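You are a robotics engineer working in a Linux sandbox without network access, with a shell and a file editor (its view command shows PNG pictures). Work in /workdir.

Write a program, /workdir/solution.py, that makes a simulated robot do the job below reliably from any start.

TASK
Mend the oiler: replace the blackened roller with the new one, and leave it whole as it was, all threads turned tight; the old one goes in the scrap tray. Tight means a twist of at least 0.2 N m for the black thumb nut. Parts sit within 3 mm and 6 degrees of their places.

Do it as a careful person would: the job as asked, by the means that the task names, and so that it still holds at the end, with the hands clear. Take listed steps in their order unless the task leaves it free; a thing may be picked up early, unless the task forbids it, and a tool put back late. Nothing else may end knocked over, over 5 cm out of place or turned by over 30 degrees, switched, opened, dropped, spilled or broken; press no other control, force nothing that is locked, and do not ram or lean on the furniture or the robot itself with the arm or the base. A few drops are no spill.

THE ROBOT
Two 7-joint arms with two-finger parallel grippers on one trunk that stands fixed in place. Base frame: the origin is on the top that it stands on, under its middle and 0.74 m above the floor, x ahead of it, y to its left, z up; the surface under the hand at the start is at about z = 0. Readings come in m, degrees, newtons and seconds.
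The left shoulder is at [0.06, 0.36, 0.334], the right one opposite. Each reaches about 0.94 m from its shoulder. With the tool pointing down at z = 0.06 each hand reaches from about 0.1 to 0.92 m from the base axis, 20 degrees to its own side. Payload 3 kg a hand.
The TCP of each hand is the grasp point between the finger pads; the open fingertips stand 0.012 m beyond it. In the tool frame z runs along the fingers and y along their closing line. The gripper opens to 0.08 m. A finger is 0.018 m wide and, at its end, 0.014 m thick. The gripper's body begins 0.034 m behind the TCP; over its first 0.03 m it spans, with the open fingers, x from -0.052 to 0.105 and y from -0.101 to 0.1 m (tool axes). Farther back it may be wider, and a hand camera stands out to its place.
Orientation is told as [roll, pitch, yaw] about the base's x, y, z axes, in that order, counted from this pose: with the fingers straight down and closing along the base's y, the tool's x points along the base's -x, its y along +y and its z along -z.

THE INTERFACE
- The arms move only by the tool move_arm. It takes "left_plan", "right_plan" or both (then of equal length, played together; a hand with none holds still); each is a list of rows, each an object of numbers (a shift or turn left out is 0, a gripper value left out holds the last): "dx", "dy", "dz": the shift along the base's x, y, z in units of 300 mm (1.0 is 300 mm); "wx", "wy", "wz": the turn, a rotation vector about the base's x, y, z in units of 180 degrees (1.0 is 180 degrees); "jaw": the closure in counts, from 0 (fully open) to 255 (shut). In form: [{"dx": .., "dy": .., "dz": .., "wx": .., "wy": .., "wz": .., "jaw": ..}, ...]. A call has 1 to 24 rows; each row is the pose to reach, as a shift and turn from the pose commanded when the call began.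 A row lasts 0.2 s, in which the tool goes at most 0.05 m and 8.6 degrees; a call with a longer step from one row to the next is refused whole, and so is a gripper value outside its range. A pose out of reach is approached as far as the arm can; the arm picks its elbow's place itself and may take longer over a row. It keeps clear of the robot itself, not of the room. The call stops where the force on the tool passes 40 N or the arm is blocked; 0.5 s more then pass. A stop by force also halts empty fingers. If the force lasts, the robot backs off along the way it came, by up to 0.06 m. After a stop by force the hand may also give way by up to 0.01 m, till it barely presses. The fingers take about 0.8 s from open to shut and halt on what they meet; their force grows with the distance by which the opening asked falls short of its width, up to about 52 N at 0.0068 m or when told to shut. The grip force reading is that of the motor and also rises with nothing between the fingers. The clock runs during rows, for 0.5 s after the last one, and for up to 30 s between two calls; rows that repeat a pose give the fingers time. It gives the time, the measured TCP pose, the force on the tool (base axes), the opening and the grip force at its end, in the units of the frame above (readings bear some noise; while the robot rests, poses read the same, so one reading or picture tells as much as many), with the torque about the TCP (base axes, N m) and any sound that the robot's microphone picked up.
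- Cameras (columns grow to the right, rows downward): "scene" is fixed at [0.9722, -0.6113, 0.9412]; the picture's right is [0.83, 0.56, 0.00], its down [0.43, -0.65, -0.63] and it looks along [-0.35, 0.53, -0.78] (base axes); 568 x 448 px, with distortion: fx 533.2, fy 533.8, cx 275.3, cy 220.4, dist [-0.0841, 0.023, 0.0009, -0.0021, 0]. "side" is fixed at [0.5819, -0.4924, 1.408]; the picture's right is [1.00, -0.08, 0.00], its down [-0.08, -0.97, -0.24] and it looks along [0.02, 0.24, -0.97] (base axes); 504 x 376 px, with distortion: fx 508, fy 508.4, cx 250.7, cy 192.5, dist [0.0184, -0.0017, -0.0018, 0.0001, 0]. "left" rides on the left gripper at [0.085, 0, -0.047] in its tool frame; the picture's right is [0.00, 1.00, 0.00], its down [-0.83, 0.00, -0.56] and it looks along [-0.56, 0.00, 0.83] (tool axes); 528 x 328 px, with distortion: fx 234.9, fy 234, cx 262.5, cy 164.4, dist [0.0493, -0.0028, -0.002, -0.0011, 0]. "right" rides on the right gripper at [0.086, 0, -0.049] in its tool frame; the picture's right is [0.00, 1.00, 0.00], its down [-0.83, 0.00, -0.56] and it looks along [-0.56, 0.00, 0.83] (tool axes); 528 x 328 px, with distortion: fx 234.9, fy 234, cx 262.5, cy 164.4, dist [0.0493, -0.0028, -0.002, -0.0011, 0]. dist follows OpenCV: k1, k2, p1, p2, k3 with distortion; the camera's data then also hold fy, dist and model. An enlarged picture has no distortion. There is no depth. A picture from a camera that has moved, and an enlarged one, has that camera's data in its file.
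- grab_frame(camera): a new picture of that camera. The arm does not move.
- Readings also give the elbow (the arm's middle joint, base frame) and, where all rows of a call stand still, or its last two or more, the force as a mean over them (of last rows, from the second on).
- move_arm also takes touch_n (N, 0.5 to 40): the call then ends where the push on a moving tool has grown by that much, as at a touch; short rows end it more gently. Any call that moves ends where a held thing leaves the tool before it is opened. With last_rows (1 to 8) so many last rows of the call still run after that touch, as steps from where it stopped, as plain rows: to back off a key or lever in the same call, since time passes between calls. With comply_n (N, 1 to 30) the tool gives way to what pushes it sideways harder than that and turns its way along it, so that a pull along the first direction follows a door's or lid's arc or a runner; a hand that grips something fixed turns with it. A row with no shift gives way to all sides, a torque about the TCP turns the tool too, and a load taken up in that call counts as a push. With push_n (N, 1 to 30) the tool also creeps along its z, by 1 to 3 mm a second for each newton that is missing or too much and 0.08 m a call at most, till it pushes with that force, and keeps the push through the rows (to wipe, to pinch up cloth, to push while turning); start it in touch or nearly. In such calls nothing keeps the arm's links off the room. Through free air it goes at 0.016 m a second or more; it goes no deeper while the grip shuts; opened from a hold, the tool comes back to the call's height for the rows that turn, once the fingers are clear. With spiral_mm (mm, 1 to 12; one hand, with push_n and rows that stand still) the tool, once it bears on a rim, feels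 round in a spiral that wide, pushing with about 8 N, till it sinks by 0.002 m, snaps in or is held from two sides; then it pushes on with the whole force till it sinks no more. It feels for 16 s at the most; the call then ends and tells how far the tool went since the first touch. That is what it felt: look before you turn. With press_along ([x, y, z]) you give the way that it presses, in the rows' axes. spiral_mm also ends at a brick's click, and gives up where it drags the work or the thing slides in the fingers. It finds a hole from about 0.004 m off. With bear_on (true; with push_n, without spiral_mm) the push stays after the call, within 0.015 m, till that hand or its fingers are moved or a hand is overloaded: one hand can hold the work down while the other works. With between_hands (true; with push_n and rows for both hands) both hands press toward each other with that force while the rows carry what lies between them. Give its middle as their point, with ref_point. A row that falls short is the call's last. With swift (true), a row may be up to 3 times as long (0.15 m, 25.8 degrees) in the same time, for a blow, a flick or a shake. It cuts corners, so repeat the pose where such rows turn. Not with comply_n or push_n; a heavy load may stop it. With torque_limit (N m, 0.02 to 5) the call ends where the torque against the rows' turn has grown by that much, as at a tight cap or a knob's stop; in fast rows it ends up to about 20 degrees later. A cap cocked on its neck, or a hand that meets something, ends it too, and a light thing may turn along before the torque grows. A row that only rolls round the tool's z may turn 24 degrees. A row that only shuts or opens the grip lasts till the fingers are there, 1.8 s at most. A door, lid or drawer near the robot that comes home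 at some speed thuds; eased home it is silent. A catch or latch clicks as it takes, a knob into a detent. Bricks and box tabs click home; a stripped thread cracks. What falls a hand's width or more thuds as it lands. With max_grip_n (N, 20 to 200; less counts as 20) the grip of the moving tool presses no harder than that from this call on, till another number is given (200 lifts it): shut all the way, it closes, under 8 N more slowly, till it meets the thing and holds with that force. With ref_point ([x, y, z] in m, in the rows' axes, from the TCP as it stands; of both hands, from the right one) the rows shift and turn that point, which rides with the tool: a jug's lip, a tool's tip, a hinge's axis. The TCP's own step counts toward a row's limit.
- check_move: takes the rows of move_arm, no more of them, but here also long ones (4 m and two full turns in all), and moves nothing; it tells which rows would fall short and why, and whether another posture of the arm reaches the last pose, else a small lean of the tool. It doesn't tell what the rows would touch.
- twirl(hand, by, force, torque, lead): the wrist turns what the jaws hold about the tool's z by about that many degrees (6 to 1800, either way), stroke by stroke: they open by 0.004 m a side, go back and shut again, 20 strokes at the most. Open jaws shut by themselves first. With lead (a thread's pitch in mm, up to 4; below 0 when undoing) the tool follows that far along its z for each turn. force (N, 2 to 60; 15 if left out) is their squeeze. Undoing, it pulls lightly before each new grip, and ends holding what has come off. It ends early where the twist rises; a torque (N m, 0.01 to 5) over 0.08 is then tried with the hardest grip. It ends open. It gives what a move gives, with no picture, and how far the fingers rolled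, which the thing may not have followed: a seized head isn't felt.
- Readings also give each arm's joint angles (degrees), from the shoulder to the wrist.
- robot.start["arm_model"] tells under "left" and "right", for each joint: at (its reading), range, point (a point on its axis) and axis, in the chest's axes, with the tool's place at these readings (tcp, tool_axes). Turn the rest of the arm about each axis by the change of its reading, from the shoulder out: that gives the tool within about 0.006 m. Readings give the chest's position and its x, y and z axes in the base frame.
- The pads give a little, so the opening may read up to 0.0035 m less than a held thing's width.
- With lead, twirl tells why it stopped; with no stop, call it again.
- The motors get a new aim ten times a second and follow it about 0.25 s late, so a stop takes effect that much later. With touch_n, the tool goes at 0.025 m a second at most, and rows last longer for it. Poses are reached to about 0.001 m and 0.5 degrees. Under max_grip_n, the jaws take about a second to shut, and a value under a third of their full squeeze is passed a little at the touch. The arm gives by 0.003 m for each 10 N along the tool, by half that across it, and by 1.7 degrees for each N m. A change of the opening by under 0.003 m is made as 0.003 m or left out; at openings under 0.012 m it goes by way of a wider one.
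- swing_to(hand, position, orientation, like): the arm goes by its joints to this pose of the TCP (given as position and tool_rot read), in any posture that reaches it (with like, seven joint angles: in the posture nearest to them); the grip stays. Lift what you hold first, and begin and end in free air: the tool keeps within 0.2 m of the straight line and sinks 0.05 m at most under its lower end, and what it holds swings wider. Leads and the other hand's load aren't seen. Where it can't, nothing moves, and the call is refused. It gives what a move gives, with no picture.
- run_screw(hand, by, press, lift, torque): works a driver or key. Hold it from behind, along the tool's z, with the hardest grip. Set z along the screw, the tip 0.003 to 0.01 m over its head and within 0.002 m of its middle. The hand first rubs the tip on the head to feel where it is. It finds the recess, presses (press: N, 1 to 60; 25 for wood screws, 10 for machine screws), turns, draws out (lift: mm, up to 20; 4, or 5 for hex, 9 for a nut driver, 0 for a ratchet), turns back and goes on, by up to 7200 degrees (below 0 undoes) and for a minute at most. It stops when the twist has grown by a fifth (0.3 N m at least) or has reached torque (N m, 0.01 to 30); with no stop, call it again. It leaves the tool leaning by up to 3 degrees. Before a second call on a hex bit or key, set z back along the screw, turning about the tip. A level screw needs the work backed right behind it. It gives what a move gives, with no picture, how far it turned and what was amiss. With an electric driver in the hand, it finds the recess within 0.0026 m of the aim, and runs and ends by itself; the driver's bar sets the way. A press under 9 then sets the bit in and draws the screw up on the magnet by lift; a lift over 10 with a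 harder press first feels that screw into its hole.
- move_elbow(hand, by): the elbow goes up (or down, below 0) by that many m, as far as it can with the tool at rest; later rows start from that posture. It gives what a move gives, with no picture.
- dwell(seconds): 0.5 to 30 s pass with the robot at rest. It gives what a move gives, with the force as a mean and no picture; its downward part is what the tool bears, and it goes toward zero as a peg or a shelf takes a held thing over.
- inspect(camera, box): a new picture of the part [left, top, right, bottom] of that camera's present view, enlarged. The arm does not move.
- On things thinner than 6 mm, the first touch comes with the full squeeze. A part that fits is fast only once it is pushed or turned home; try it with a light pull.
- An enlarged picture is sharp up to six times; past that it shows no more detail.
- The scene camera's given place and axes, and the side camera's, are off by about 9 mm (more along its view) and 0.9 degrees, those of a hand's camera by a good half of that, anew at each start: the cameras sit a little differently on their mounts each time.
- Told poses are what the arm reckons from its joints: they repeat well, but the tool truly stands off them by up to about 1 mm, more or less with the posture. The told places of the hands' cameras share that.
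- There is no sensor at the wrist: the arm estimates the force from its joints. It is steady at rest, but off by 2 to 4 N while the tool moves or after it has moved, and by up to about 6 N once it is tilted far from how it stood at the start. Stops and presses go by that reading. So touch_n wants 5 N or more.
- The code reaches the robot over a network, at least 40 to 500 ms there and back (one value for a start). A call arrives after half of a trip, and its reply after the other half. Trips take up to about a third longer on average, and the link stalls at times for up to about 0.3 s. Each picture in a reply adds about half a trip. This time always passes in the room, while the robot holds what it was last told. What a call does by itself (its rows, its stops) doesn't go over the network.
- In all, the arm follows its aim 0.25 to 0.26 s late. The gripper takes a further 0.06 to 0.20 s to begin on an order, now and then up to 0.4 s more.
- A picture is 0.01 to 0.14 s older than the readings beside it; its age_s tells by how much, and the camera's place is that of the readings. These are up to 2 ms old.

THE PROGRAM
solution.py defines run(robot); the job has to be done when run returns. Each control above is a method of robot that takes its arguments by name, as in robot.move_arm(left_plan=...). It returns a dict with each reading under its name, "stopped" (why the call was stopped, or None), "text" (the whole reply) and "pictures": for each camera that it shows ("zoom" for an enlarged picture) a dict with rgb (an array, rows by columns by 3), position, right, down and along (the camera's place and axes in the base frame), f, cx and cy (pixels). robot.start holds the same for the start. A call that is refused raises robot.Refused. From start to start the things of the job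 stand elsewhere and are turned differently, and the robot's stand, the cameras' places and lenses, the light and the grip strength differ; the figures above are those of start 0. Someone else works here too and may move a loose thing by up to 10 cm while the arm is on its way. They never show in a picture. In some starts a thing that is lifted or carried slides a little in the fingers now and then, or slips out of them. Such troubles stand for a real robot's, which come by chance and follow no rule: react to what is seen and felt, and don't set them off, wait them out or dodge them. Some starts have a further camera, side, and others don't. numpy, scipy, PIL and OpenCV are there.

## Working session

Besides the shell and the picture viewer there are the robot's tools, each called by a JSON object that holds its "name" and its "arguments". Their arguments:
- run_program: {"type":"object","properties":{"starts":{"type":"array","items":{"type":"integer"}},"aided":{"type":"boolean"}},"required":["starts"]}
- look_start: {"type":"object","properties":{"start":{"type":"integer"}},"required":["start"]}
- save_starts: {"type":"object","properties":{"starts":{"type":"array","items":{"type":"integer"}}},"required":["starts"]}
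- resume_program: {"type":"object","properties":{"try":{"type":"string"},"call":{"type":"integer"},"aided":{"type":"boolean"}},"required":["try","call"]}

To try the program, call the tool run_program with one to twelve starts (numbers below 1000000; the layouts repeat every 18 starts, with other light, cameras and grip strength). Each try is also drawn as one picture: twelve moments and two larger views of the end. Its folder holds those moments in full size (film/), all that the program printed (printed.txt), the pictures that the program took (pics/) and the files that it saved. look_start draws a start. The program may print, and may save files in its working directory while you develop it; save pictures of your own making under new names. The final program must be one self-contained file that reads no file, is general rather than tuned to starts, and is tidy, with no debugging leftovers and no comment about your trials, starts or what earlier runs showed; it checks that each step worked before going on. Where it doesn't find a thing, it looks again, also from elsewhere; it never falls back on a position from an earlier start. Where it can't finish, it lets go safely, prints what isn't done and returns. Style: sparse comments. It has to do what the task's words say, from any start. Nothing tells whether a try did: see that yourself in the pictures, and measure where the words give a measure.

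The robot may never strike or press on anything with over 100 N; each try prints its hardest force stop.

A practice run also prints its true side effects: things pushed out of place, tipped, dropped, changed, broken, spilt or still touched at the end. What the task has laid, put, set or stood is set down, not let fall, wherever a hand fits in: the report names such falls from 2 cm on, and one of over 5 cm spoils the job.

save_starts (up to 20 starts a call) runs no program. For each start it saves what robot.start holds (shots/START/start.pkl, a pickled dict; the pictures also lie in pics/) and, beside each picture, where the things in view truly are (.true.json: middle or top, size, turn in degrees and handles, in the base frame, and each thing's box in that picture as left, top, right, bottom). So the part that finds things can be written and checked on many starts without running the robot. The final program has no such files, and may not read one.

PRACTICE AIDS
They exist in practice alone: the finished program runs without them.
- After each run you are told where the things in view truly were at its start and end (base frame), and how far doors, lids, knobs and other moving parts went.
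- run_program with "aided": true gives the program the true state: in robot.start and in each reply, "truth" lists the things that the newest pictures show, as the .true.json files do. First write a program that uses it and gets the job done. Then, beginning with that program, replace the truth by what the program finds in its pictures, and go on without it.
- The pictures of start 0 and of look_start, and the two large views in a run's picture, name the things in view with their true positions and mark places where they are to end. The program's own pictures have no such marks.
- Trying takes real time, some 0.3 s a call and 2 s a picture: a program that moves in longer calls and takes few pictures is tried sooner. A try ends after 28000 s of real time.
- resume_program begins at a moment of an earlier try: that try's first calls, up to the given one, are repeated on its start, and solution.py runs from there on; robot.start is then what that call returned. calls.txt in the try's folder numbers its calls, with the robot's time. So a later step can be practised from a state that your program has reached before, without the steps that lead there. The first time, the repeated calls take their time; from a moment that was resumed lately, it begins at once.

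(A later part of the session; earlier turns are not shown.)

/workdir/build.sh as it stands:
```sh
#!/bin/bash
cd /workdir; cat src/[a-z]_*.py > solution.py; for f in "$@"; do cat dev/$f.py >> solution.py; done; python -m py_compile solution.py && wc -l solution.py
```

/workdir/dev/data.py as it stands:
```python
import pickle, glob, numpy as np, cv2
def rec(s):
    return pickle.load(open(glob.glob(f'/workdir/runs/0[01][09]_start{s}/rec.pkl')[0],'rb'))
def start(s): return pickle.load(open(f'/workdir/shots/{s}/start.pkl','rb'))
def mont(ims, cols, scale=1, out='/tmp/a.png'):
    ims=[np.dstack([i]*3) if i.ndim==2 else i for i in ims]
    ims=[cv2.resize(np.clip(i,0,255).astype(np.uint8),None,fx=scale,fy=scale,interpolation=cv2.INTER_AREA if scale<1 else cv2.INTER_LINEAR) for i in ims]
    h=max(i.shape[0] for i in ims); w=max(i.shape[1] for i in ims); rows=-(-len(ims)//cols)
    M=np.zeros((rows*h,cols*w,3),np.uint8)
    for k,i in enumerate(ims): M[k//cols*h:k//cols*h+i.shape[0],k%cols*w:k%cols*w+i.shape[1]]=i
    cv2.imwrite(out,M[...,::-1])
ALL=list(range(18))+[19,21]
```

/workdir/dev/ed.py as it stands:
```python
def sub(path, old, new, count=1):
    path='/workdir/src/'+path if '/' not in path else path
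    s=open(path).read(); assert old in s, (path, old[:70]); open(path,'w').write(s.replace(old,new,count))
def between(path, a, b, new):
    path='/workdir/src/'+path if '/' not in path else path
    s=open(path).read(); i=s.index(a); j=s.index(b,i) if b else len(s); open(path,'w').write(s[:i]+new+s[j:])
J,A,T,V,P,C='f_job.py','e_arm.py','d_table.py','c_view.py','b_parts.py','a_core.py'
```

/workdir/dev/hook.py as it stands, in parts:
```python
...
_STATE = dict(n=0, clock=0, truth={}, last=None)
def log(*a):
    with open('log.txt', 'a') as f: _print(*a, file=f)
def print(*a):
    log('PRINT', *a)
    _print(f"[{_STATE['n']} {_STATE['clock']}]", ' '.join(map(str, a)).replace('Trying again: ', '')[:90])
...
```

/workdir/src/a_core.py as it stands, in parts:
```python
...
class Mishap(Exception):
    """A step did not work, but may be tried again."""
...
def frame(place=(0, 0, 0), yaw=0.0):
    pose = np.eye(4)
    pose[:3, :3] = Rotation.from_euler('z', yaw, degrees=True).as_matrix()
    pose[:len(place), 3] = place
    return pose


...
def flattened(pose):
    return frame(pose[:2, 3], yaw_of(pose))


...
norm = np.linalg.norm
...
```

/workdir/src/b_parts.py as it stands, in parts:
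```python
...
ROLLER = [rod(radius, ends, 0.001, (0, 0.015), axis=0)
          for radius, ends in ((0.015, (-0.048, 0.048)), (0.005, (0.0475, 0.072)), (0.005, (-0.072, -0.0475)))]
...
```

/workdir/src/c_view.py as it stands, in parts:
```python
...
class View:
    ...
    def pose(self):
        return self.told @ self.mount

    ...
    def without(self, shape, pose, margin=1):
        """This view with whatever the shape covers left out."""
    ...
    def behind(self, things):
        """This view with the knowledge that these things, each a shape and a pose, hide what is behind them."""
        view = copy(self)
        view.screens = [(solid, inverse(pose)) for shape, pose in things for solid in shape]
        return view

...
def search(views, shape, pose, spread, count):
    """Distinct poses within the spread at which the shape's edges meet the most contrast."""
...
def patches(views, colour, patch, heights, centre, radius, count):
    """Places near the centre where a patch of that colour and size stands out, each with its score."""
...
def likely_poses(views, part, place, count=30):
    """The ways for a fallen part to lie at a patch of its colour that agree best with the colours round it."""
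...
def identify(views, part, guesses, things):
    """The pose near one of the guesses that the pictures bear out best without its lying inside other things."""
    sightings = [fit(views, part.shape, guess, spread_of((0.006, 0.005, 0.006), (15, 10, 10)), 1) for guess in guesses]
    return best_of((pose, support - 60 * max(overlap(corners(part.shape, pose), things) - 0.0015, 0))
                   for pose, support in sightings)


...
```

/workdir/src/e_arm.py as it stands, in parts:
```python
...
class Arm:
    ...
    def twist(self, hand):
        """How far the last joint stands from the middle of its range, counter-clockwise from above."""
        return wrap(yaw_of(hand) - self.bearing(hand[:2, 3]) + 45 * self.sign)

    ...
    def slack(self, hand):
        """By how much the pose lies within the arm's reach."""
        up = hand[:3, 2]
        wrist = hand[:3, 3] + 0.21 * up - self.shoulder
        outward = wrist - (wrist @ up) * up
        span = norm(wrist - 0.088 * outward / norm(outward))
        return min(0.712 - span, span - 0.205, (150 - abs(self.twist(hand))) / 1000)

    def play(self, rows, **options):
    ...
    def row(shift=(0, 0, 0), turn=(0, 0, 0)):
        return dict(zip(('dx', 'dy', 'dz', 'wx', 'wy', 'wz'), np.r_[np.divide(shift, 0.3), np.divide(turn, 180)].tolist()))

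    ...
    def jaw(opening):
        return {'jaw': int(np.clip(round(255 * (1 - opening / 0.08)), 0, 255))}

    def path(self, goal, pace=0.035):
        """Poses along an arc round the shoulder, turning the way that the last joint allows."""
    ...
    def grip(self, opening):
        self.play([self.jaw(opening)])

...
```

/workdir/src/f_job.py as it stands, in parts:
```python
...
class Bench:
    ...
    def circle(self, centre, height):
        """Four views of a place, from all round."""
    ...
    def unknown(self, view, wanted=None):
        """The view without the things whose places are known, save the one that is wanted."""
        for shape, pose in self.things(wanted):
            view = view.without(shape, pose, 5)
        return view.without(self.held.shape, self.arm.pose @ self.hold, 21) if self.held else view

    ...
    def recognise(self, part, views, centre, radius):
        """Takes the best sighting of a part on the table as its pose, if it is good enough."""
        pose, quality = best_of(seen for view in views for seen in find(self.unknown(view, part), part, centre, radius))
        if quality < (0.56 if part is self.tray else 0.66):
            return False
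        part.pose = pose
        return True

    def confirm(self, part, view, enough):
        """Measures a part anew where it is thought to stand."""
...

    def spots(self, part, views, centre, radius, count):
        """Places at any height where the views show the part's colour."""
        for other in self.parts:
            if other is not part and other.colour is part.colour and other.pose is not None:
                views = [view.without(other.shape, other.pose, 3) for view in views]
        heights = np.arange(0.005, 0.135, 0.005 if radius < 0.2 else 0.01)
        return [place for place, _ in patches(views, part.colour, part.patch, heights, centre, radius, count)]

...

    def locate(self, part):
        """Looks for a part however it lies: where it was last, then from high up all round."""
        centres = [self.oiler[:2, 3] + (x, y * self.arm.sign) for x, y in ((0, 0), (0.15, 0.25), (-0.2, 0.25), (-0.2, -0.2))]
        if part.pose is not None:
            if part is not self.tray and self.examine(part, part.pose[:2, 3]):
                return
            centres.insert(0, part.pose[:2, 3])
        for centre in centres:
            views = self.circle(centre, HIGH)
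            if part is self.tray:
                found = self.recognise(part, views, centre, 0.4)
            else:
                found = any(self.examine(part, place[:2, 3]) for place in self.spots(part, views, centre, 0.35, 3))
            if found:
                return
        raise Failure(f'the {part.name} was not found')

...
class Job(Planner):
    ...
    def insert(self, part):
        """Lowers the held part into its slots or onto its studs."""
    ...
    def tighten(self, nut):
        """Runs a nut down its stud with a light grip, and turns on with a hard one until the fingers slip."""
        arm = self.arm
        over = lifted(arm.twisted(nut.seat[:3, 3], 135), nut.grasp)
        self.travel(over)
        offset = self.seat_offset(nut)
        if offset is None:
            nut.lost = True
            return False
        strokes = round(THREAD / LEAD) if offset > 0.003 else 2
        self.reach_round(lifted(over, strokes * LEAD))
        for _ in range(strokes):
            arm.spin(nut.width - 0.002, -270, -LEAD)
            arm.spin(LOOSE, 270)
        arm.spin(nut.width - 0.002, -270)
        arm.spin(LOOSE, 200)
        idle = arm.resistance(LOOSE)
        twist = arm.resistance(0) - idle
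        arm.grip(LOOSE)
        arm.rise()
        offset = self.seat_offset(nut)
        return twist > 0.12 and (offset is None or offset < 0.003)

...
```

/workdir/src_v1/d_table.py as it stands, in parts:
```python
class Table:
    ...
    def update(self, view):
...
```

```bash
    if _sys._getframe(1).f_code.co_name not in ('find', '<listcomp>', '<genexpr>', 'identify'):
        part = _sys._getframe(1).f_locals.get('part')
        log('   FIT', _sys._getframe(1).f_code.co_name, part and part.name, round(q, 2), 'delta', _fmt(inverse(guess) @ p), *(isinstance(part, Part) and _err(part, p) or ()))
    return p, q
_find = find
def find(view, part, *a):
    out = list(_find(view, part, *a))
    log('   FIND', part.name, [(_fmt(p)[:3], round(float(q), 2)) for p, q in out], *(out and _err(part, max(out, key=lambda x: x[1])[0]) or ()))
    return out
_identify = identify
def identify(views, part, *a):
    p, q = _identify(views, part, *a); log('   IDENT', part.name, round(q, 2), _fmt(p), 'tilt', round(tilt_of(p)), *_err(part, p)); return p, q
_calibrate = calibrate
def calibrate(*a):
    o = _calibrate(*a); log('   CAL', _fmt(o[0]), _fmt(o[1]), round(o[2], 2)); return o
def _wrap(cls, name, after):
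    old = getattr(cls, name)
    def _new(s, *a):
        before = getattr(s, 'hold', None); out = old(s, *a); after(s, out, before, *a); return out
    setattr(cls, name, _new)
_wrap(Bench, 'check_hold', lambda s, o, b: log('   HOLD', s.held.name, 'SAME' if b is s.hold else _fmt(s.hold @ inverse(b)), *_err(s.held, s.arm.pose @ s.hold)))
_wrap(Planner, 'plan_grasp', lambda s, o, b, part, *a: log('   GRASP', part.name, _fmt(o), 'hand', _fmt(part.pose @ o)))
_wrap(Arm, 'resistance', lambda s, o, b, op: log('   TWIST', op, round(o, 2)))
_wrap(Bench, '__init__', lambda s, *a: _STATE.update(job=s))
_run = run
def run(robot):
    try: _run(_Proxy(robot))
    except Exception: _print(_tb.format_exc()[-500:]); log(_tb.format_exc())
    finally:
        _pk.dump(_REC, open('rec.pkl', 'wb')); _print('end', _STATE['n'], _STATE['clock'])
def _dump(s, name):
    d = {k: v for k, v in s.__dict__.items() if k in ('oiler', 'wood', 'mount', 'snags', 'hold')}
    _pk.dump(dict(d=d, side=s.arm.side, load=s.arm.load, held=s.held and s.held.name, height=s.table.height.astype(np.float16), parts={p.name: (p.pose, p.seat, p.lost) for p in s.parts}), open(name, 'wb'))
_persist = Job.persist
def _persist2(s, step, part):
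    k = [(f.__name__, p) for _, f, p in s.steps()].index((step.__name__, part))
    if k < _STATE.get('skip', 0): return
    log('STEP', k, part.name, step.__name__, 'call', _STATE['n']); _dump(s, f'state{k}.pkl'); _STATE['step'] = k
    try: return _persist(s, step, part)
    except Failure: _dump(s, 'stateF.pkl'); raise
Job.persist = _persist2
_locate = Bench.locate
def _locate2(s, part):
    log('LOCATE', part.name, 'call', _STATE['n']); _dump(s, f"stateL{_STATE['n']}.pkl"); return _locate(s, part)
Bench.locate = _locate2
def _load(s, path):
    S = _pk.load(open(path, 'rb')); s.__dict__.update(S['d']); s.arm = s.arms[S['side']]; s.arm.load = S['load']; s.table = Table(s.oiler[:2, 3])
    h = S['height'].astype(float); s.table.height = np.where(h > 0.2, Table.TALL, np.where(h > 0, Table.CLUTTER, 0))
    for p in s.parts:
        p.pose, p.seat, p.lost = S['parts'][p.name]
        if p.name == S['held']: s.held = p
def _resume(path, step):
    _STATE['skip'] = step; Job.prepare = lambda s: _load(s, path)
E
./build.sh hook; python -m pyflakes solution.py 2>&1 | head; cat dev/t_park.py
```

```text
1385 solution.py
python3.13: No module named pyflakes
import sys, time; sys.path.insert(0,'/workdir/dev')
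from vis import *
from t_map import mapim
import t_map
CAL=pickle.load(open('/workdir/dev/cal.pkl','rb'))
class Fake:
    def __init__(s,start): s.start=start
def job_for(s):
    R=rec(s); h=R[-1]['hand']; J=Job(Fake(dict(R[0]['read']))); J.arm=J.arms[h]
    J.oiler,J.mount=CAL[s][:2]
    V=[mkview(r,J.mount) for r in R if r['tag'] in('high0','high1','high2','high3')]
    places = [(0, 0, z) for z in (0.015, 0.015, 0.045, 0.075, POST_TOP)] + [(*stud, 0.1) for stud in STUDS]
    for part, place in zip(J.parts, places):
        part.seat = J.oiler @ frame(place); part.pose = part.seat
    J.new.pose=None
    J.table=Table(J.oiler[:2,3])
    for p,n in((J.new,'new roller'),(J.tray,'scrap tray')):
        t=true_of(R,n); p.pose=frame(t['centre'][:2],t['yaw'])
    for v in V: J.table.update(J.unknown(v))
    return J,R
def sethand(J,P):
    h=J.arm.side; J.arm.reading[h+'_position']=P[:3,3]; J.arm.reading[h+'_tool_rot']=Rotation.from_matrix(P[:3,:3]).as_euler('xyz',degrees=True)
def outline(part,pose):
    l,w=np.abs(np.vstack([s.corners for s in part.shape])[:,:2]).max(0)
    return apply(pose,[(l,w,0),(l,-w,0),(-l,-w,0),(-l,w,0)])
def gs(g): return f"{yaw_of(g):.0f}/{norm(g[:2,3])*1000:.0f}/{tilt_of(g):.0f}"
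if __name__=='__main__':
  ims=[]
  for s in map(int,sys.argv[1:]):
    t0=time.time(); J,R=job_for(s); marks=[]; out=f'{s:2d} '
    def take(part,good):
        global out
        g=J.plan_grasp(part,good) if not(part in J.nuts and J.in_oiler(part)) else inverse(part.pose)@lifted(J.arm.twisted(part.seat[:3,3],135),part.grasp)
        m=J.margin(part.pose@g,part,J.obstacles(part.pose[:2,3],0.17,part))
        out+=f'{part.name[:3]}:{gs(g)},{m*1000:.0f} '
        sethand(J,at_height(part.pose@g,CARRY)); J.held,J.hold=part,inverse(g)
    def park(part):
        H=J.free_spot(part); part.pose=H@J.hold; J.held=None; sethand(J,at_height(H,CARRY)); marks.append(outline(part,part.pose))
    def put(part):
        global out
        for _ in range(3):
            take(part,True); H,m=J.best_goal(part,J.hold,*J.goals(part)) if part not in J.nuts else (part.seat,1)
            if m>=0.001: out+=f'>{m*1000:.0f} '; part.pose=H@J.hold; J.held=None; return
            out+='RE '; park(part)
        out+='FAIL '
    for p in (*J.nuts,J.bridge,J.wick,J.upper): take(p,False); park(p)
    out=f'{s:2d} '
    for p in (J.old,J.new,J.upper,J.wick,J.bridge,*J.nuts): put(p)
    print(out,round(time.time()-t0)); ims.append(mapim(J.table,marks)[40:-40,60:-60])
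  mont(ims,6,0.8)
```

{"name": "run_program", "arguments": {"starts": [24,26,3,37], "aided": true}}

```text
start 24: the program ran to its end; ended at 1157 s after 488 calls; force stops 0; side effects: none; picture: runs/015_start24/film.png
truly, at the start (base frame, m): new roller middle [0.582, -0.203, 0.015], turned 5.0 degrees; yellow upper roller middle [0.5, -0.145, 0.06], turned 0.0 degrees; red wick bar middle [0.5, -0.145, 0.082], turned 0.0 degrees; oiler bridge middle [0.5, -0.145, 0.115], turned 0.0 degrees; black thumb nut middle [0.443, -0.163, 0.107], turned 0.0 degrees; black thumb nut middle [0.557, -0.127, 0.107], turned 0.0 degrees; blackened roller middle [0.5, -0.145, 0.03], turned 0.0 degrees; scrap tray top [0.765, -0.03, 0.004], turned 0.0 degrees; oiler leaflet middle [0.505, 0.209, 0.133], turned -4.0 degrees
truly, at the end (base frame, m): new roller middle [0.5, -0.145, 0.03], turned 0.0 degrees; yellow upper roller middle [0.5, -0.145, 0.06], turned 0.0 degrees; oiler bridge middle [0.5, -0.145, 0.115], turned 0.0 degrees; black thumb nut middle [0.557, -0.127, 0.107], turned -172.0 degrees; black thumb nut middle [0.443, -0.163, 0.107], turned 106.0 degrees; blackened roller middle [0.763, -0.028, 0.019], turned 0.0 degrees; scrap tray top [0.765, -0.03, 0.004], turned 0.0 degrees; grey parts tray middle [0.235, -0.075, 0.008], turned 0.0 degrees; wooden roller rest middle [0.74, -0.16, 0.016], turned 0.0 degrees; oiler leaflet middle [0.505, 0.209, 0.133], turned -4.0 degrees
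[246 574.9] the part slipped out of the fingers
[400 956.4] the first thumb nut met something on its way down
end 488 1156.8

start 26: the program ran to its end; ended at 783 s after 410 calls; force stops 0; side effects: none; picture: runs/015_start26/film.png
truly, at the start (base frame, m): new roller middle [0.581, -0.211, 0.015], turned -11.0 degrees; yellow upper roller middle [0.55, -0.145, 0.06], turned 0.0 degrees; red wick bar middle [0.55, -0.145, 0.082], turned 0.0 degrees; oiler bridge middle [0.55, -0.145, 0.115], turned 0.0 degrees; black thumb nut middle [0.493, -0.163, 0.107], turned 0.0 degrees; black thumb nut middle [0.607, -0.127, 0.107], turned 0.0 degrees; blackened roller middle [0.55, -0.145, 0.03], turned 0.0 degrees; scrap tray top [0.815, -0.03, 0.004], turned 0.0 degrees; oiler leaflet middle [0.465, 0.169, 0.133], turned 0.0 degrees; scrap tray middle [0.815, -0.03, 0.015], turned 0.0 degrees; grey parts tray middle [0.285, -0.075, 0.008], turned 0.0 degrees; wooden roller rest middle [0.79, -0.16, 0.016], turned 0.0 degrees
truly, at the end (base frame, m): new roller middle [0.551, -0.145, 0.03], turned 180.0 degrees; yellow upper roller middle [0.55, -0.145, 0.06], turned 0.0 degrees; red wick bar middle [0.55, -0.145, 0.082], turned 0.0 degrees; oiler bridge middle [0.55, -0.145, 0.115], turned 0.0 degrees; black thumb nut middle [0.493, -0.163, 0.107], turned 100.0 degrees; black thumb nut middle [0.607, -0.127, 0.107], turned 79.0 degrees; blackened roller middle [0.805, -0.028, 0.019], turned -179.0 degrees; scrap tray top [0.815, -0.03, 0.004], turned 0.0 degrees; grey parts tray middle [0.285, -0.075, 0.008], turned 0.0 degrees; oiler leaflet middle [0.465, 0.169, 0.133], turned 0.0 degrees; wooden roller rest middle [0.79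, -0.16, 0.016], turned 0.0 degrees
[178 379.9] the new roller has been moved
end 410 783.4

start 3: the program ran to its end; ended at 769 s after 408 calls; force stops 0; side effects: none; picture: runs/015_start3/film.png
truly, at the start (base frame, m): new roller middle [0.351, 0.293, 0.015], turned 75.0 degrees; yellow upper roller middle [0.6, 0.145, 0.06], turned -180.0 degrees; red wick bar middle [0.6, 0.145, 0.082], turned -180.0 degrees; oiler bridge middle [0.6, 0.145, 0.115], turned 180.0 degrees; black thumb nut middle [0.657, 0.163, 0.107], turned -180.0 degrees; black thumb nut middle [0.543, 0.127, 0.107], turned -180.0 degrees; blackened roller middle [0.6, 0.145, 0.03], turned -180.0 degrees; scrap tray top [0.419, 0.05, 0.004], turned -178.0 degrees; oiler leaflet middle [0.608, -0.196, 0.133], turned 170.0 degrees; wooden roller rest middle [0.447, 0.318, 0.016], turned -150.0 degrees; scrap tray middle [0.419, 0.05, 0.015], turned -178.0 degrees
truly, at the end (base frame, m): new roller middle [0.6, 0.145, 0.03], turned 0.0 degrees; yellow upper roller middle [0.6, 0.145, 0.06], turned 180.0 degrees; oiler bridge middle [0.599, 0.145, 0.115], turned 180.0 degrees; black thumb nut middle [0.657, 0.163, 0.107], turned 140.0 degrees; black thumb nut middle [0.543, 0.127, 0.107], turned -117.0 degrees; blackened roller middle [0.42, 0.049, 0.019], turned -179.0 degrees; scrap tray top [0.419, 0.05, 0.004], turned -179.0 degrees; scrap tray middle [0.419, 0.05, 0.015], turned -179.0 degrees; wooden roller rest middle [0.446, 0.318, 0.016], turned -150.0 degrees; oiler leaflet middle [0.608, -0.196, 0.133], turned 170.0 degrees; grey parts tray middle [0.865, 0.075, 0.008], turned -180.0 degrees
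[153 341.7] the hand met something on its way to the new roller
end 408 769.2

start 37: the program ran to its end; ended at 825 s after 389 calls; force stops 0; side effects: none; picture: runs/015_start37/film.png
truly, at the start (base frame, m): new roller middle [0.371, 0.229, 0.015], turned -165.0 degrees; yellow upper roller middle [0.6, 0.145, 0.06], turned -180.0 degrees; oiler bridge middle [0.6, 0.145, 0.115], turned 180.0 degrees; black thumb nut middle [0.657, 0.163, 0.107], turned -180.0 degrees; black thumb nut middle [0.543, 0.127, 0.107], turned -180.0 degrees; blackened roller middle [0.6, 0.145, 0.03], turned -180.0 degrees; scrap tray top [0.335, 0.03, 0.004], turned -180.0 degrees; oiler leaflet middle [0.517, -0.231, 0.133], turned 174.0 degrees; wooden roller rest middle [0.36, 0.16, 0.016], turned -180.0 degrees
truly, at the end (base frame, m): new roller middle [0.6, 0.145, 0.03], turned 180.0 degrees; yellow upper roller middle [0.601, 0.145, 0.06], turned -180.0 degrees; oiler bridge middle [0.6, 0.145, 0.115], turned 180.0 degrees; black thumb nut middle [0.657, 0.163, 0.107], turned 73.0 degrees; black thumb nut middle [0.543, 0.127, 0.107], turned -123.0 degrees; blackened roller middle [0.325, 0.028, 0.019], turned -180.0 degrees; scrap tray top [0.335, 0.03, 0.004], turned -180.0 degrees; wooden roller rest middle [0.36, 0.16, 0.016], turned -180.0 degrees; scrap tray middle [0.335, 0.03, 0.015], turned -180.0 degrees; oiler leaflet middle [0.517, -0.231, 0.133], turned 174.0 degrees; grey parts tray middle [0.865, 0.075, 0.008], turned -180.0 degrees
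[132 334.2] the part slipped out of the fingers
end 389 825.1
```

```bash
cd /workdir; cat > dev/sum.sh <<'E'
#!/bin/bash
grep -E "STEP|FIT|FIND|CAL|MOVED|PRINT|STOP|sound|heard|IDENT|HOLD|GRASP|TWIST|LOCATE|DROP|spiral" $1/log.txt | grep -v "FIT survey" | sed -E 's/ (J|F) \[[^]]*\]//g; s/np.float64//g; s/stopped in row [0-9]+ \([a-z]+ hand\)://; s/; the commanded pose.*//; s/the force on the tool changed by as much as was asked/touch/' | cut -c1-${2:-190}
E
dev/sum.sh runs/015_start24 170 | sed -n '/STEP 9/,$p'
```

```text
STEP 9 bridge put_in call 215
   GRASP bridge [0.0, 0.0, 32.0, 0.0, 0.0, 90.0] hand [725.5, -293.6, 32.0, 0.0, 0.0, 89.9]
   FIT confirm bridge 0.67 delta [0.3, 0.0, 0.0, 0.0, 0.0, 0.2] err [-0.2, 0.5, -0.0] 0.1 true [0.726, -0.294, 0.023] 0
   GRASP bridge [0.0, 0.0, 32.0, 0.0, 0.0, 90.0] hand [725.8, -293.5, 32.0, 0.0, 0.0, 90.1]
   FIT confirm bridge 0.7 delta [-0.1, 0.3, 0.0, 0.0, 0.0, -0.1] err [-0.3, 0.7, -0.0] 0.0 true [0.726, -0.294, 0.023] 0
   HOLD bridge [-0.1, -0.2, 1.1, 0.0, 0.7, -0.2] err [0.2, -0.1, 0.2] -0.2 true [0.499, -0.144, 0.15] 0
232 551.3 put_in>insert>lower [0.4996, -0.1453, 0.1246] [-0.1, -0.8, 89.8] Tz -0.1 op 0.0278 40.0 STOP  touch
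   FIT seat_offset bridge 0.63 delta [-0.3, 0.0, 0.3, 0.0, 0.0, 0.1] err [-0.5, 0.5, 0.3] 0.0 true [0.5, -0.145, 0.115] 0
STEP 10 second thumb nut fasten call 235
   GRASP second thumb nut [0.0, 0.0, 14.5, 0.0, 0.0, -30.0] hand [589.5, -293.5, 14.5, 0.0, 0.0, 85.0]
   FIT confirm second thumb nut 0.74 delta [-0.6, 0.2, 0.0, 0.0, 0.0, -0.0] err [1.0, 0.0, 0.0] -65.0 true [0.59, -0.295, 0.007] 0
   GRASP second thumb nut [0.0, 0.0, 14.5, 0.0, 0.0, -30.0] hand [589.6, -294.1, 14.5, 0.0, 0.0, 85.0]
   FIT confirm second thumb nut 0.77 delta [0.3, -0.5, 0.0, 0.0, 0.0, -0.0] err [1.3, -0.5, 0.0] -65.0 true [0.59, -0.295, 0.007] 0
246 574.9 fasten>put_in>pick>take>lift>rise>go [0.589, -0.2929, 0.1647] [-0.1, 0.5, 84.8] Tz -0.17 op 0.0 31.3 STOP  the held thing left the tool
PRINT Trying again: the part slipped out of the fingers
LOCATE second thumb nut call 247
   IDENT second thumb nut 0.7 [495.2, -308.7, -0.8, 6.6, 22.1, 5.2] tilt 23 err [-1.4, 0.7, -2.1] -46.8 true [0.5, -0.31, 0.007] 0
   GRASP second thumb nut [2.2, -0.6, 14.5, 0.0, 0.0, 164.1] hand [498.6, -309.4, 13.4, 0.0, 23.0, -11.9]
260 617.9 fasten>put_in>pick>take>lower [0.4988, -0.3098, 0.0151] [0.2, 23.1, -11.9] Tz 0.02 op 0.0359 0.1 STOP  touch
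   HOLD second thumb nut [-5.8, -0.3, -2.1, 0.0, -50.0, -0.0] err [-0.1, 0.6, 1.1] -41.9 true [0.556, -0.127, 0.135] 23
   HOLD second thumb nut [0.6, 0.5, -0.4, 0.0, -0.3, 0.3] err [-0.4, -0.3, 1.0] -49.7 true [0.709, -0.278, 0.157] 22
272 652.4 fasten>put_in>park>set_down>lower [0.71, -0.2795, 0.0169] [0.2, 45.3, -64.5] Tz -0.19 op 0.0241 39.8 STOP  touch
LOCATE second thumb nut call 274
   IDENT second thumb nut 0.82 [706.7, -273.4, -0.7, 1.0, -7.4, 122.5] tilt 8 err [1.1, 0.1, -0.9] -58.5 true [0.708, -0.275, 0.007] 0
   GRASP second thumb nut [0.0, 0.0, 14.5, 0.0, 0.0, 60.0] hand [706.7, -273.4, 14.5, 0.0, 0.0, -177.5]
   FIT confirm second thumb nut 0.74 delta [-1.4, -0.4, 0.0, 0.0, 0.0, -0.0] err [0.7, -0.2, 0.0] -58.5 true [0.708, -0.275, 0.007] 0
   GRASP second thumb nut [0.0, 0.0, 14.5, 0.0, 0.0, 60.0] hand [707.8, -274.3, 14.5, 0.0, 0.0, -177.5]
   FIT confirm second thumb nut 0.83 delta [0.2, 0.5, 0.0, 0.0, 0.0, -0.0] err [0.8, 0.3, 0.0] -58.5 true [0.708, -0.275, 0.007] 0
   HOLD second thumb nut [0.1, -0.2, -0.2, 0.0, 0.0, 0.0] err [1.1, 0.7, -0.7] -58.9 true [0.558, -0.126, 0.133] 1
301 718.1 fasten>put_in>insert>lower [0.5577, -0.127, 0.1314] [-0.2, 0.0, -155.0] Tz 0.02 op 0.0241 40.2 STOP  touch
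302 719.5 fasten>put_in>insert>lower [0.5576, -0.1269, 0.1312] [-0.2, 0.0, -155.0] Tz 0.0 op 0.0241 40.4 STOP  touch
303 723.2 fasten>put_in>insert>feel_in [0.5566, -0.1269, 0.1205] [-0.2, -0.1, -155.0] Tz 0.05 op 0.0241 40.1 STOP  it sank and bears again, or is held from two sides
304 724.9 fasten>put_in>insert>lower [0.5566, -0.1269, 0.1205] [-0.1, 0.0, -155.0] Tz 0.06 op 0.0241 40.3 STOP  touch
   FIT seat_offset second thumb nut 0.84 delta [-1.2, -0.7, 4.7, 0.0, 0.0, -0.0] err [-1.4, -0.2, -1.3] -24.0 true [0.557, -0.127, 0.113] 0
   FIT seat_offset second thumb nut 0.85 delta [-1.3, -0.4, 4.8, 0.0, 0.0, -0.0] err [-1.5, 0.1, -1.2] -24.0 true [0.557, -0.127, 0.113] 0
   TWIST 0.033 -0.05
   TWIST 0 0.19
   FIT seat_offset second thumb nut 0.77 delta [0.2, 0.0, 0.2, 0.0, 0.0, -0.0] err [0.0, 0.5, 0.2] -8.0 true [0.557, -0.127, 0.107] 0
STEP 11 first thumb nut fasten call 356
   GRASP first thumb nut [0.0, 0.0, 14.5, 0.0, 0.0, 120.0] hand [498.5, -309.0, 14.5, 0.0, 0.0, -78.0]
   FIT confirm first thumb nut 0.1 delta [6.6, 3.3, 0.0, 0.0, 0.0, 0.0] err [114.1, 75.0, 0.0] -53.0 true [0.623, -0.274, 0.007] 180
LOCATE first thumb nut call 358
   IDENT first thumb nut 0.55 [615.0, -279.3, 7.6, -33.7, -3.1, -2.8] tilt 34 err [-7.7, -5.3, 4.7] -37.8 true [0.623, -0.274, 0.007] 180
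   IDENT first thumb nut 0.69 [623.9, -273.5, 13.4, 177.6, 5.7, -58.4] tilt 174 err [-0.6, -0.8, 0.5] 86.6 true [0.623, -0.274, 0.007] 180
   GRASP first thumb nut [1.1, -0.5, -2.2, 180.0, -40.0, 157.1] hand [623.1, -272.9, 15.8, 0.0, 46.2, -35.5]
   HOLD first thumb nut [0.8, -0.1, -2.2, 0.0, -11.8, -0.0] err [-0.5, 0.8, 2.7] 23.7 true [0.493, -0.308, 0.163] 104
PRINT Trying again: the first thumb nut met something on its way down
   HOLD first thumb nut [1.1, -0.0, -0.2, 0.1, -0.0, 1.0] err [-0.9, 0.9, 3.5] 29.2 true [0.732, -0.294, 0.163] 106
LOCATE first thumb nut call 407
   IDENT first thumb nut 0.79 [711.1, -293.0, -0.9, -8.4, 1.0, -116.5] tilt 8 err [-0.4, -0.1, -1.0] -43.5 true [0.712, -0.294, 0.007] 0
   GRASP first thumb nut [0.0, 0.0, 14.5, 0.0, 0.0, 120.0] hand [711.1, -293.0, 14.5, 0.0, 0.0, -176.5]
   FIT confirm first thumb nut 0.75 delta [-0.2, -1.8, 0.0, 0.0, 0.0, 0.0] err [0.3, -0.5, 0.0] -43.5 true [0.712, -0.294, 0.007] 0
   GRASP first thumb nut [0.0, 0.0, 14.5, 0.0, 0.0, 120.0] hand [712.6, -293.9, 14.5, 0.0, 0.0, -176.5]
   FIT confirm first thumb nut 0.84 delta [-0.3, 0.6, 0.0, 0.0, 0.0, 0.0] err [0.1, 0.1, 0.0] -43.5 true [0.712, -0.294, 0.007] 0
   HOLD first thumb nut [0.2, -0.4, 0.4, 0.0, 0.0, 0.0] err [0.1, 1.2, -0.4] -44.6 true [0.443, -0.163, 0.134] 1
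433 1033.9 fasten>put_in>insert>lower [0.4433, -0.162, 0.1305] [0.0, 0.3, -152.7] Tz -0.2 op 0.0237 39.7 STOP  touch
434 1036.1 fasten>put_in>insert>lower [0.4429, -0.1628, 0.1202] [0.0, 0.4, -152.7] Tz 0.08 op 0.0237 40.1 STOP  touch
   FIT seat_offset first thumb nut 0.8 delta [-1.1, -0.8, 4.3, 0.0, 0.0, -0.0] err [-1.3, -0.3, -1.7] 48.0 true [0.443, -0.163, 0.113] 0
   FIT seat_offset first thumb nut 0.8 delta [-1.3, -0.9, 4.6, 0.0, 0.0, -0.0] err [-1.5, -0.3, -1.4] 48.0 true [0.443, -0.163, 0.113] 0
   TWIST 0.033 -0.08
   TWIST 0 0.2
   FIT seat_offset first thumb nut 0.79 delta [0.6, -0.4, -0.7, 0.0, 0.0, -0.0] err [0.4, 0.2, -0.7] 74.0 true [0.443, -0.163, 0.107] 0
```

```bash
cd /workdir; grep -E "^(38[5-9]|39[0-9]|40[0-7]) " runs/015_start24/log.txt | sed -E 's/stopped in row [0-9]+ \([a-z]+ hand\)://; s/; the commanded pose.*//; s/fasten>put_in>//' | cut -c1-200; dev/sum.sh runs/015_start3 170 | sed -n '/STEP 6/,/STEP 7/p'; dev/sum.sh runs/015_start26 170 | sed -n '/STEP 6/,/STEP 7/p';  dev/sum.sh runs/015_start37 170 | sed -n '/STEP 4/,/STEP 5/p'
```

```text
385 925.1 pick>take>approach>travel>go [0.623, -0.2732, 0.1827] [-0.1, 27.9, 52.7] F [0.3, 1.1, 1.4] Tz 0.02 op 0.0337 0.0 J [-11, 30, 29, 102, -30, 78, -22] 
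386 928.9 pick>take>approach>travel>go [0.6229, -0.273, 0.1654] [-0.1, 46.0, -35.6] F [-1.0, -0.5, 0.0] Tz -0.22 op 0.0337 0.1 J [-17, 40, 22, 90, 14, 90, 35] 
387 930.6 pick>take>grip [0.6229, -0.273, 0.1652] [-0.1, 46.0, -35.5] F [-1.1, -0.4, 0.0] Tz -0.22 op 0.0366 0.1 J [-17, 40, 22, 90, 14, 90, 35] 
388 932.7 pick>take>go [0.624, -0.2729, 0.0561] [-0.1, 46.0, -35.5] F [-0.7, 0.2, -0.2] Tz -0.14 op 0.0366 0.0 J [-15, 51, 19, 88, 12, 81, 32] 
389 934.1 pick>take>settle>go [0.6226, -0.2729, 0.0559] [-0.1, 46.0, -35.5] F [-0.6, -0.2, -0.2] Tz -0.23 op 0.0366 0.1 J [-15, 51, 19, 88, 12, 81, 32] 
390 935.5 pick>take>settle>go [0.6229, -0.2725, 0.0561] [0.0, 46.3, -35.7] F [-0.3, 0.2, -0.5] Tz -0.12 op 0.0366 0.0 J [-15, 51, 19, 88, 12, 81, 32] 
391 938.9 pick>take>lower [0.623, -0.2726, 0.0153] [0.0, 46.3, -35.7] F [-1.3, -0.6, 1.2] Tz -0.16 op 0.0366 0.1 J [-14, 56, 18, 86, 11, 79, 31] 
392 940.4 pick>take>grip [0.6231, -0.2726, 0.0154] [0.0, 46.3, -35.7] F [-1.2, -0.4, 1.3] Tz -0.17 op 0.0237 39.7 J [-14, 56, 18, 86, 11, 79, 31] 
393 943.2 pick>take>lift>rise>go [0.6228, -0.2731, 0.1648] [0.0, 46.3, -35.8] F [-0.3, 0.7, -1.2] Tz -0.31 op 0.0237 40.0 J [-18, 40, 22, 90, 14, 90, 35] 
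394 948.1 park>travel>go [0.4851, -0.3086, 0.1648] [-0.3, -30.0, 9.2] F [-1.0, -1.4, 1.2] Tz 0.03 op 0.0237 39.9 J [-12, -2, 16, 167, -11, -16, 6] 
395 LOOK park>check_hold>look
396 950.7 park>set_down>go [0.4847, -0.31, 0.0603] [0.1, -27.7, 9.5] F [-1.7, -3.0, 0.8] Tz 0.19 op 0.0237 40.9 J [-6, 24, 13, 161, 5, -32, -10] 
397 952.3 park>set_down>lower [0.4853, -0.3099, 0.0517] [0.2, -27.7, 9.5] F [-1.3, -2.1, 1.8] Tz 0.07 op 0.0237 40.2 J [1, 26, 5, 160, -1, -33, -4]  right hand out of reach, approached as far as the a
398 953.6 park>set_down>lower [0.4868, -0.31, 0.0472] [0.3, -27.0, 9.4] F [-1.1, -1.4, 1.3] Tz 0.17 op 0.0237 39.9 J [0, 26, 5, 160, -1, -32, -4]  right hand out of reach, approached as far as the arm
399 955.0 park>set_down>lower [0.4869, -0.31, 0.0431] [0.3, -27.0, 9.4] F [-1.4, -1.2, 1.2] Tz 0.12 op 0.0237 40.0 J [0, 27, 5, 159, -1, -33, -4]  right hand out of reach, approached as far as the arm
400 956.4 park>set_down>lower [0.4875, -0.3098, 0.0395] [0.5, -26.3, 9.3] F [-1.6, -1.2, 0.8] Tz 0.17 op 0.0237 40.1 J [0, 28, 5, 159, -1, -32, -4]  right hand out of reach, approached as far as the a
401 959.2 recover>rise>go [0.4879, -0.31, 0.1646] [0.2, -26.7, 9.3] F [-1.1, -1.5, 0.4] Tz -0.07 op 0.0237 40.1 J [-8, -2, 4, 163, -39, -10, 27] 
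402 962.6 park>travel>go [0.724, -0.2948, 0.165] [0.2, -28.0, 9.4] F [-1.5, -1.4, 0.9] Tz 0.0 op 0.0237 40.3 J [-25, 30, 27, 118, -42, 10, 27] 
403 LOOK park>check_hold>look
404 965.3 park>set_down>go [0.7255, -0.2944, 0.0603] [0.2, -28.0, 9.4] F [-1.6, -2.4, 0.0] Tz 0.03 op 0.0237 39.8 J [-10, 42, 10, 111, -53, 0, 39] 
405 969.1 park>set_down>lower [0.7255, -0.2945, 0.0155] [0.2, -28.1, 9.4] F [-1.7, -2.7, 5.1] Tz 0.2 op 0.0237 39.9 J [-4, 48, 2, 108, -54, -6, 42] 
406 970.9 park>set_down>let_go>grip [0.7253, -0.2945, 0.0154] [0.2, -28.0, 9.4] F [-0.6, -1.8, 0.9] Tz 0.19 op 0.0337 0.0 J [-4, 48, 2, 108, -54, -5, 42] 
407 973.7 park>set_down>let_go>rise>go [0.7252, -0.2941, 0.1634] [0.2, -28.0, 9.4] F [-0.9, -2.0, 0.4] Tz -0.05 op 0.0337 0.0 J [-24, 30, 26, 117, -42, 10, 26] 
STEP 6 new roller put_in call 145
   GRASP new roller [12.0, 0.0, 18.0, 0.0, -5.0, 180.0] hand [353.7, 304.2, 17.9, 0.0, -5.0, -105.0]
152 340.8 put_in>pick>take>lower [0.3536, 0.3044, 0.0442] [0.3, -4.8, -105.0] Tz -0.03 op 0.0421 0.2 STOP  touch
153 341.7 put_in>pick>take>lower [0.3538, 0.3043, 0.0442] [0.3, -4.8, -105.0] Tz 0.08 op 0.0421 0.1 STOP  touch
PRINT Trying again: the hand met something on its way to the new roller
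LOCATE new roller call 155
   IDENT new roller 0.85 [351.5, 292.1, 0.7, -1.9, 0.4, 75.2] tilt 2 err [-0.7, -0.2, 0.7] 0.2 true [0.351, 0.293, 0.015] 0
   GRASP new roller [-12.0, 0.0, 18.0, 0.0, 0.0, 0.0] hand [347.9, 280.6, 18.0, 0.0, 0.0, 75.2]
   FIT confirm new roller 0.83 delta [-0.1, -0.2, 0.0, 0.0, 0.0, 0.2] err [-0.9, -0.4, -0.0] 0.4 true [0.351, 0.293, 0.015] 0
   GRASP new roller [-36.0, 0.0, 18.0, 0.0, 0.0, 0.0] hand [342.1, 257.2, 18.0, 0.0, 0.0, 75.4]
   FIT confirm new roller 0.75 delta [0.1, -0.3, 0.0, 0.0, 0.0, 0.1] err [-0.8, -0.7, -0.0] 0.5 true [0.351, 0.293, 0.015] 0
   HOLD new roller [1.8, 0.2, 1.0, -0.0, 3.2, 0.1] err [0.2, 1.1, 2.6] -0.2 true [0.68, 0.004, 0.159] 3
179 390.9 put_in>park>set_down>lower [0.6897, 0.039, 0.0202] [-0.3, -3.1, -104.6] Tz 0.06 op 0.029 45.0 STOP  touch
180 392.3 put_in>park>set_down>lower [0.6897, 0.039, 0.0202] [-0.3, -3.1, -104.6] Tz 0.09 op 0.029 45.4 STOP  touch
   GRASP new roller [-12.0, 0.0, 18.0, 0.0, 0.0, 0.0] hand [683.4, 13.9, 18.0, 0.0, 0.0, -104.6]
   FIT confirm new roller 0.73 delta [1.5, 0.0, 0.0, 0.0, 0.0, -0.1] err [1.8, 1.6, -0.0] 0.2 true [0.679, 0.003, 0.015] 0
   GRASP new roller [-12.0, 0.0, 18.0, 0.0, 0.0, 0.0] hand [683.1, 12.4, 18.0, 0.0, 0.0, -104.8]
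   FIT confirm new roller 0.54 delta [-0.4, 0.5, 0.0, 0.0, 0.0, 0.5] err [1.5, 2.1, -0.0] 0.7 true [0.679, 0.003, 0.015] 0
   HOLD new roller [-1.5, -0.9, 2.5, -0.0, 2.4, -0.4] err [0.6, -1.1, 2.6] -0.3 true [0.598, 0.145, 0.114] 2
200 422.7 put_in>insert>lower [0.5898, 0.1449, 0.0336] [-0.1, -2.6, 0.2] Tz -0.06 op 0.0292 44.8 STOP  touch
201 424.0 put_in>insert>lower [0.5896, 0.1449, 0.0335] [-0.2, -2.5, 0.2] Tz -0.14 op 0.0292 45.8 STOP  touch
   FIT seat_offset new roller 0.88 delta [-0.5, -0.6, 5.8, -0.0, 3.8, -0.1] err [0.0, -0.9, 5.8] -0.1 true [0.6, 0.145, 0.03] 0
STEP 7 yellow roller put_in call 204
STEP 6 new roller put_in call 156
   GRASP new roller [-36.0, 0.0, 18.0, -0.0, -20.0, 0.0] hand [616.6, -218.7, 18.3, 0.0, -20.0, 168.7]
   HOLD new roller [1.6, -0.4, -2.4, 0.0, 1.8, 0.3] err [1.6, -0.7, -1.7] -0.2 true [0.391, -0.37, 0.16] 0
170 370.6 put_in>park>set_down>lower [0.3698, -0.3406, 0.0196] [0.2, -21.8, -55.9] Tz -0.05 op 0.0293 47.9 STOP  touch
   GRASP new roller [-12.0, 0.0, 18.0, 0.0, 0.0, 0.0] hand [384.4, -362.6, 18.0, 0.0, 0.0, -55.8]
   FIT confirm new roller 0.83 delta [-0.6, 0.1, 0.0, 0.0, 0.0, -0.1] err [0.7, -0.7, 0.0] 0.1 true [0.391, -0.371, 0.015] 0
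   GRASP new roller [-12.0, 0.0, 18.0, 0.0, 0.0, 0.0] hand [384.1, -362.0, 18.0, 0.0, 0.0, -55.9]
   FIT confirm new roller 0.13 delta [1.5, 5.3, 0.0, 0.0, 0.0, 0.7] err [71.3, -11.7, -0.0] 14.8 true [0.365, -0.305, 0.015] 79
PRINT Trying again: the new roller has been moved
LOCATE new roller call 180
   IDENT new roller 0.89 [364.1, -305.6, 1.4, 3.2, 0.5, 110.1] tilt 3 err [-0.1, 0.3, 1.4] 0.1 true [0.365, -0.305, 0.015] 79
   GRASP new roller [16.0, -0.0, 18.0, 0.0, 0.0, 180.0] hand [370.4, -320.3, 18.0, 0.0, 0.0, 110.1]
   FIT confirm new roller 0.82 delta [-0.5, -0.0, 0.0, 0.0, 0.0, -0.0] err [-0.3, -0.2, 0.0] 0.1 true [0.365, -0.305, 0.015] 79
   GRASP new roller [16.0, -0.0, 18.0, 0.0, 0.0, 180.0] hand [370.2, -319.8, 18.0, 0.0, 0.0, 110.1]
   FIT confirm new roller 0.76 delta [0.2, 0.2, 0.0, 0.0, 0.0, 0.2] err [-0.1, -0.0, -0.0] 0.3 true [0.365, -0.305, 0.015] 79
   HOLD new roller [-0.0, 0.1, 0.8, -0.0, 0.7, -0.2] err [0.6, 0.5, 0.7] -0.2 true [0.549, -0.146, 0.115] 79
206 430.1 put_in>insert>lower [0.5672, -0.1456, 0.0327] [0.1, -0.1, 179.8] Tz 0.06 op 0.029 47.7 STOP  touch
   FIT seat_offset new roller 0.86 delta [0.8, -0.0, 5.6, -0.1, -5.1, 0.1] err [-0.1, -0.5, 5.6] 0.1 true [0.55, -0.145, 0.03] 77
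STEP 7 yellow roller put_in call 209
STEP 4 yellow roller take_off call 114
   GRASP yellow roller [-8.0, 0.0, 18.0, 0.0, 0.0, 0.0] hand [592.1, 145.1, 63.0, 0.0, 0.0, -0.0]
   HOLD yellow roller [-0.3, 0.3, 0.2, -0.0, 1.0, -0.2] err [0.4, 0.3, 0.4] 0.4 true [0.646, 0.303, 0.161] 0
124 316.2 take_off>park>set_down>lower [0.6446, 0.3095, 0.0185] [-0.1, -0.9, -90.7] Tz 0.06 op 0.0288 50.1 STOP  touch
STEP 5 blackened roller throw_out call 126
```

```bash
cd /workdir; python - <<'E'
import sys; sys.path.insert(0,'dev')
from ed import *
sub(A,'''        span = norm(wrist - 0.088 * outward / norm(outward))
        return min(0.712 - span, span - 0.205, (150 - abs(self.twist(hand))) / 1000)
''','''        wrist -= 0.088 * outward / norm(outward)
        span = norm(wrist)
        forearm = np.arccos(min((span ** 2 + 0.0475) / (0.786 * span), 1)) - np.arcsin(wrist[2] / span)
        bend = np.degrees(np.arctan2(up[2], -up[:2] @ wrist[:2] / norm(wrist[:2])) - forearm) - 12
        return min(0.712 - span, span - 0.205, (150 - abs(self.twist(hand))) / 1000, (bend + 30) / 1000)
''')
sub(J,'''            return False
        part.pose = pose
        return True

    def confirm''','''            return False
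        part.pose = flattened(pose)
        return True

    def confirm''')
between(J,"    def spots(","    def locate(",'''    def apart(self, part, views):
        """The views without the other things that have the part's colour."""
        for other in self.parts:
            if other is not part and other.colour is part.colour and other.pose is not None:
                views = [view.without(other.shape, other.pose, 5) for view in views]
        return views

    def examine(self, part, centre):
        """Measures from close by how a part lies near a place, if it does."""
        things = self.things(part, self.tray)
        views = [view.behind(things) for view in self.apart(part, self.circle(centre, 0.21))]
        guesses = [] if part.pose is None else [part.pose]
        for place, _ in patches(views, part.colour, part.patch, np.arange(0.005, 0.135, 0.005), centre, 0.14, 2):
            guesses += likely_poses(views, part, place)
        pose, support = identify(views, part, guesses + [part.seat] * (part not in self.nuts), things)
        if support < 0.58:
            return False
        part.place(pose)
        for view in views:
            self.table.update(self.unknown(view))
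        return True

''')
sub(J,'''                found = any(self.examine(part, place[:2, 3]) for place in self.spots(part, views, centre, 0.35, 3))
''','''                spots = patches(self.apart(part, views), part.colour, part.patch, np.arange(0.01, 0.135, 0.01), centre, 0.35, 3)
                found = any(self.examine(part, place[:2, 3]) for place, _ in spots)
''')
sub(J,"if offset > 0.003 else 2","if offset > 0.0025 else 2")
sub(J,"offset < 0.003)","offset < 0.0025)")
E
cat > dev/inject.py <<'E'
# ======== drop injection
_play = Arm.play
_DROP = dict(left=None, rng=None)
def _play2(s, rows, **o):
    J = _STATE['job']
    if _DROP['left'] is not None and J.held is not None and 'dx' in rows[0] and not o:
        pts = np.array([[0, 0, 0]] + [[r.get(k, 0) * 0.3 for k in ('dx', 'dy', 'dz')] for r in rows])
        L = np.cumsum(norm(np.diff(pts, axis=0), axis=1))
        if L[-1] > _DROP['left']:
            k = int(np.argmax(L > _DROP['left'])); _DROP['left'] = None
            rows = [dict(r, **(s.jaw(J.held.width + 0.008) if i >= k else {})) for i, r in enumerate(rows[:k + 4])]
            log('DROPPED', J.held.name, 'row', k)
            _play(s, rows, **o); _play(s, [s.row()] * 3); s.grip(0)
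            raise Mishap('injected')
        _DROP['left'] -= L[-1]
    return _play(s, rows, **o)
Arm.play = _play2
_lift = Job.lift
def _lift2(s, part, hold):
    rng = _DROP['rng'] = _DROP['rng'] or np.random.default_rng(int(abs(s.mount[0, 3]) * 1e7))
    p = _CHANCE['nut' if part in s.nuts else 'roller' if part.shape is ROLLER else part.name.split()[0]]
    p /= 1 + 2 * _DROP.get(_STATE.get('step'), 0)
    _DROP['left'] = rng.uniform(0.02, 0.16) if rng.random() < p else None
    if _DROP['left']: _DROP[_STATE.get('step')] = _DROP.get(_STATE.get('step'), 0) + 1
    return _lift(s, part, hold)
Job.lift = _lift2
_CHANCE = dict(nut=0.4, roller=0.3, wick=0.7, bridge=0.7)
Job.tighten = lambda s, nut: True
E
cat > dev/t_bend.py <<'E'
import sys,re; sys.path.insert(0,'/workdir/dev')
from vis import *
A=Arm(type('F',(),dict(start={})),'right'); rows=[]
for l in open('/workdir/runs/015_start24/log.txt'):
    m=re.search(r'(\[.*?\]) (\[.*?\]) F .* J (\[.*?\])',l)
    if m and int(l.split()[0])>8:
        p,r,j=map(eval,m.groups()); H=frame(p); H[:3,:3]=Rotation.from_euler('xyz',r,degrees=True).as_matrix()
        if j[5]<5: rows.append((j[5],j[4],round(A.slack(H)*1000)))
print(sorted(set(rows))[:30])
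E
python dev/t_bend.py; ./build.sh hook inject
```

```text
[(-33, -1, -3), (-32, -1, -2), (-32, 5, -2), (-16, -11, 15), (-10, -39, 21), (-6, -54, 22), (-5, -54, 22), (0, -53, 25)]
1416 solution.py
```

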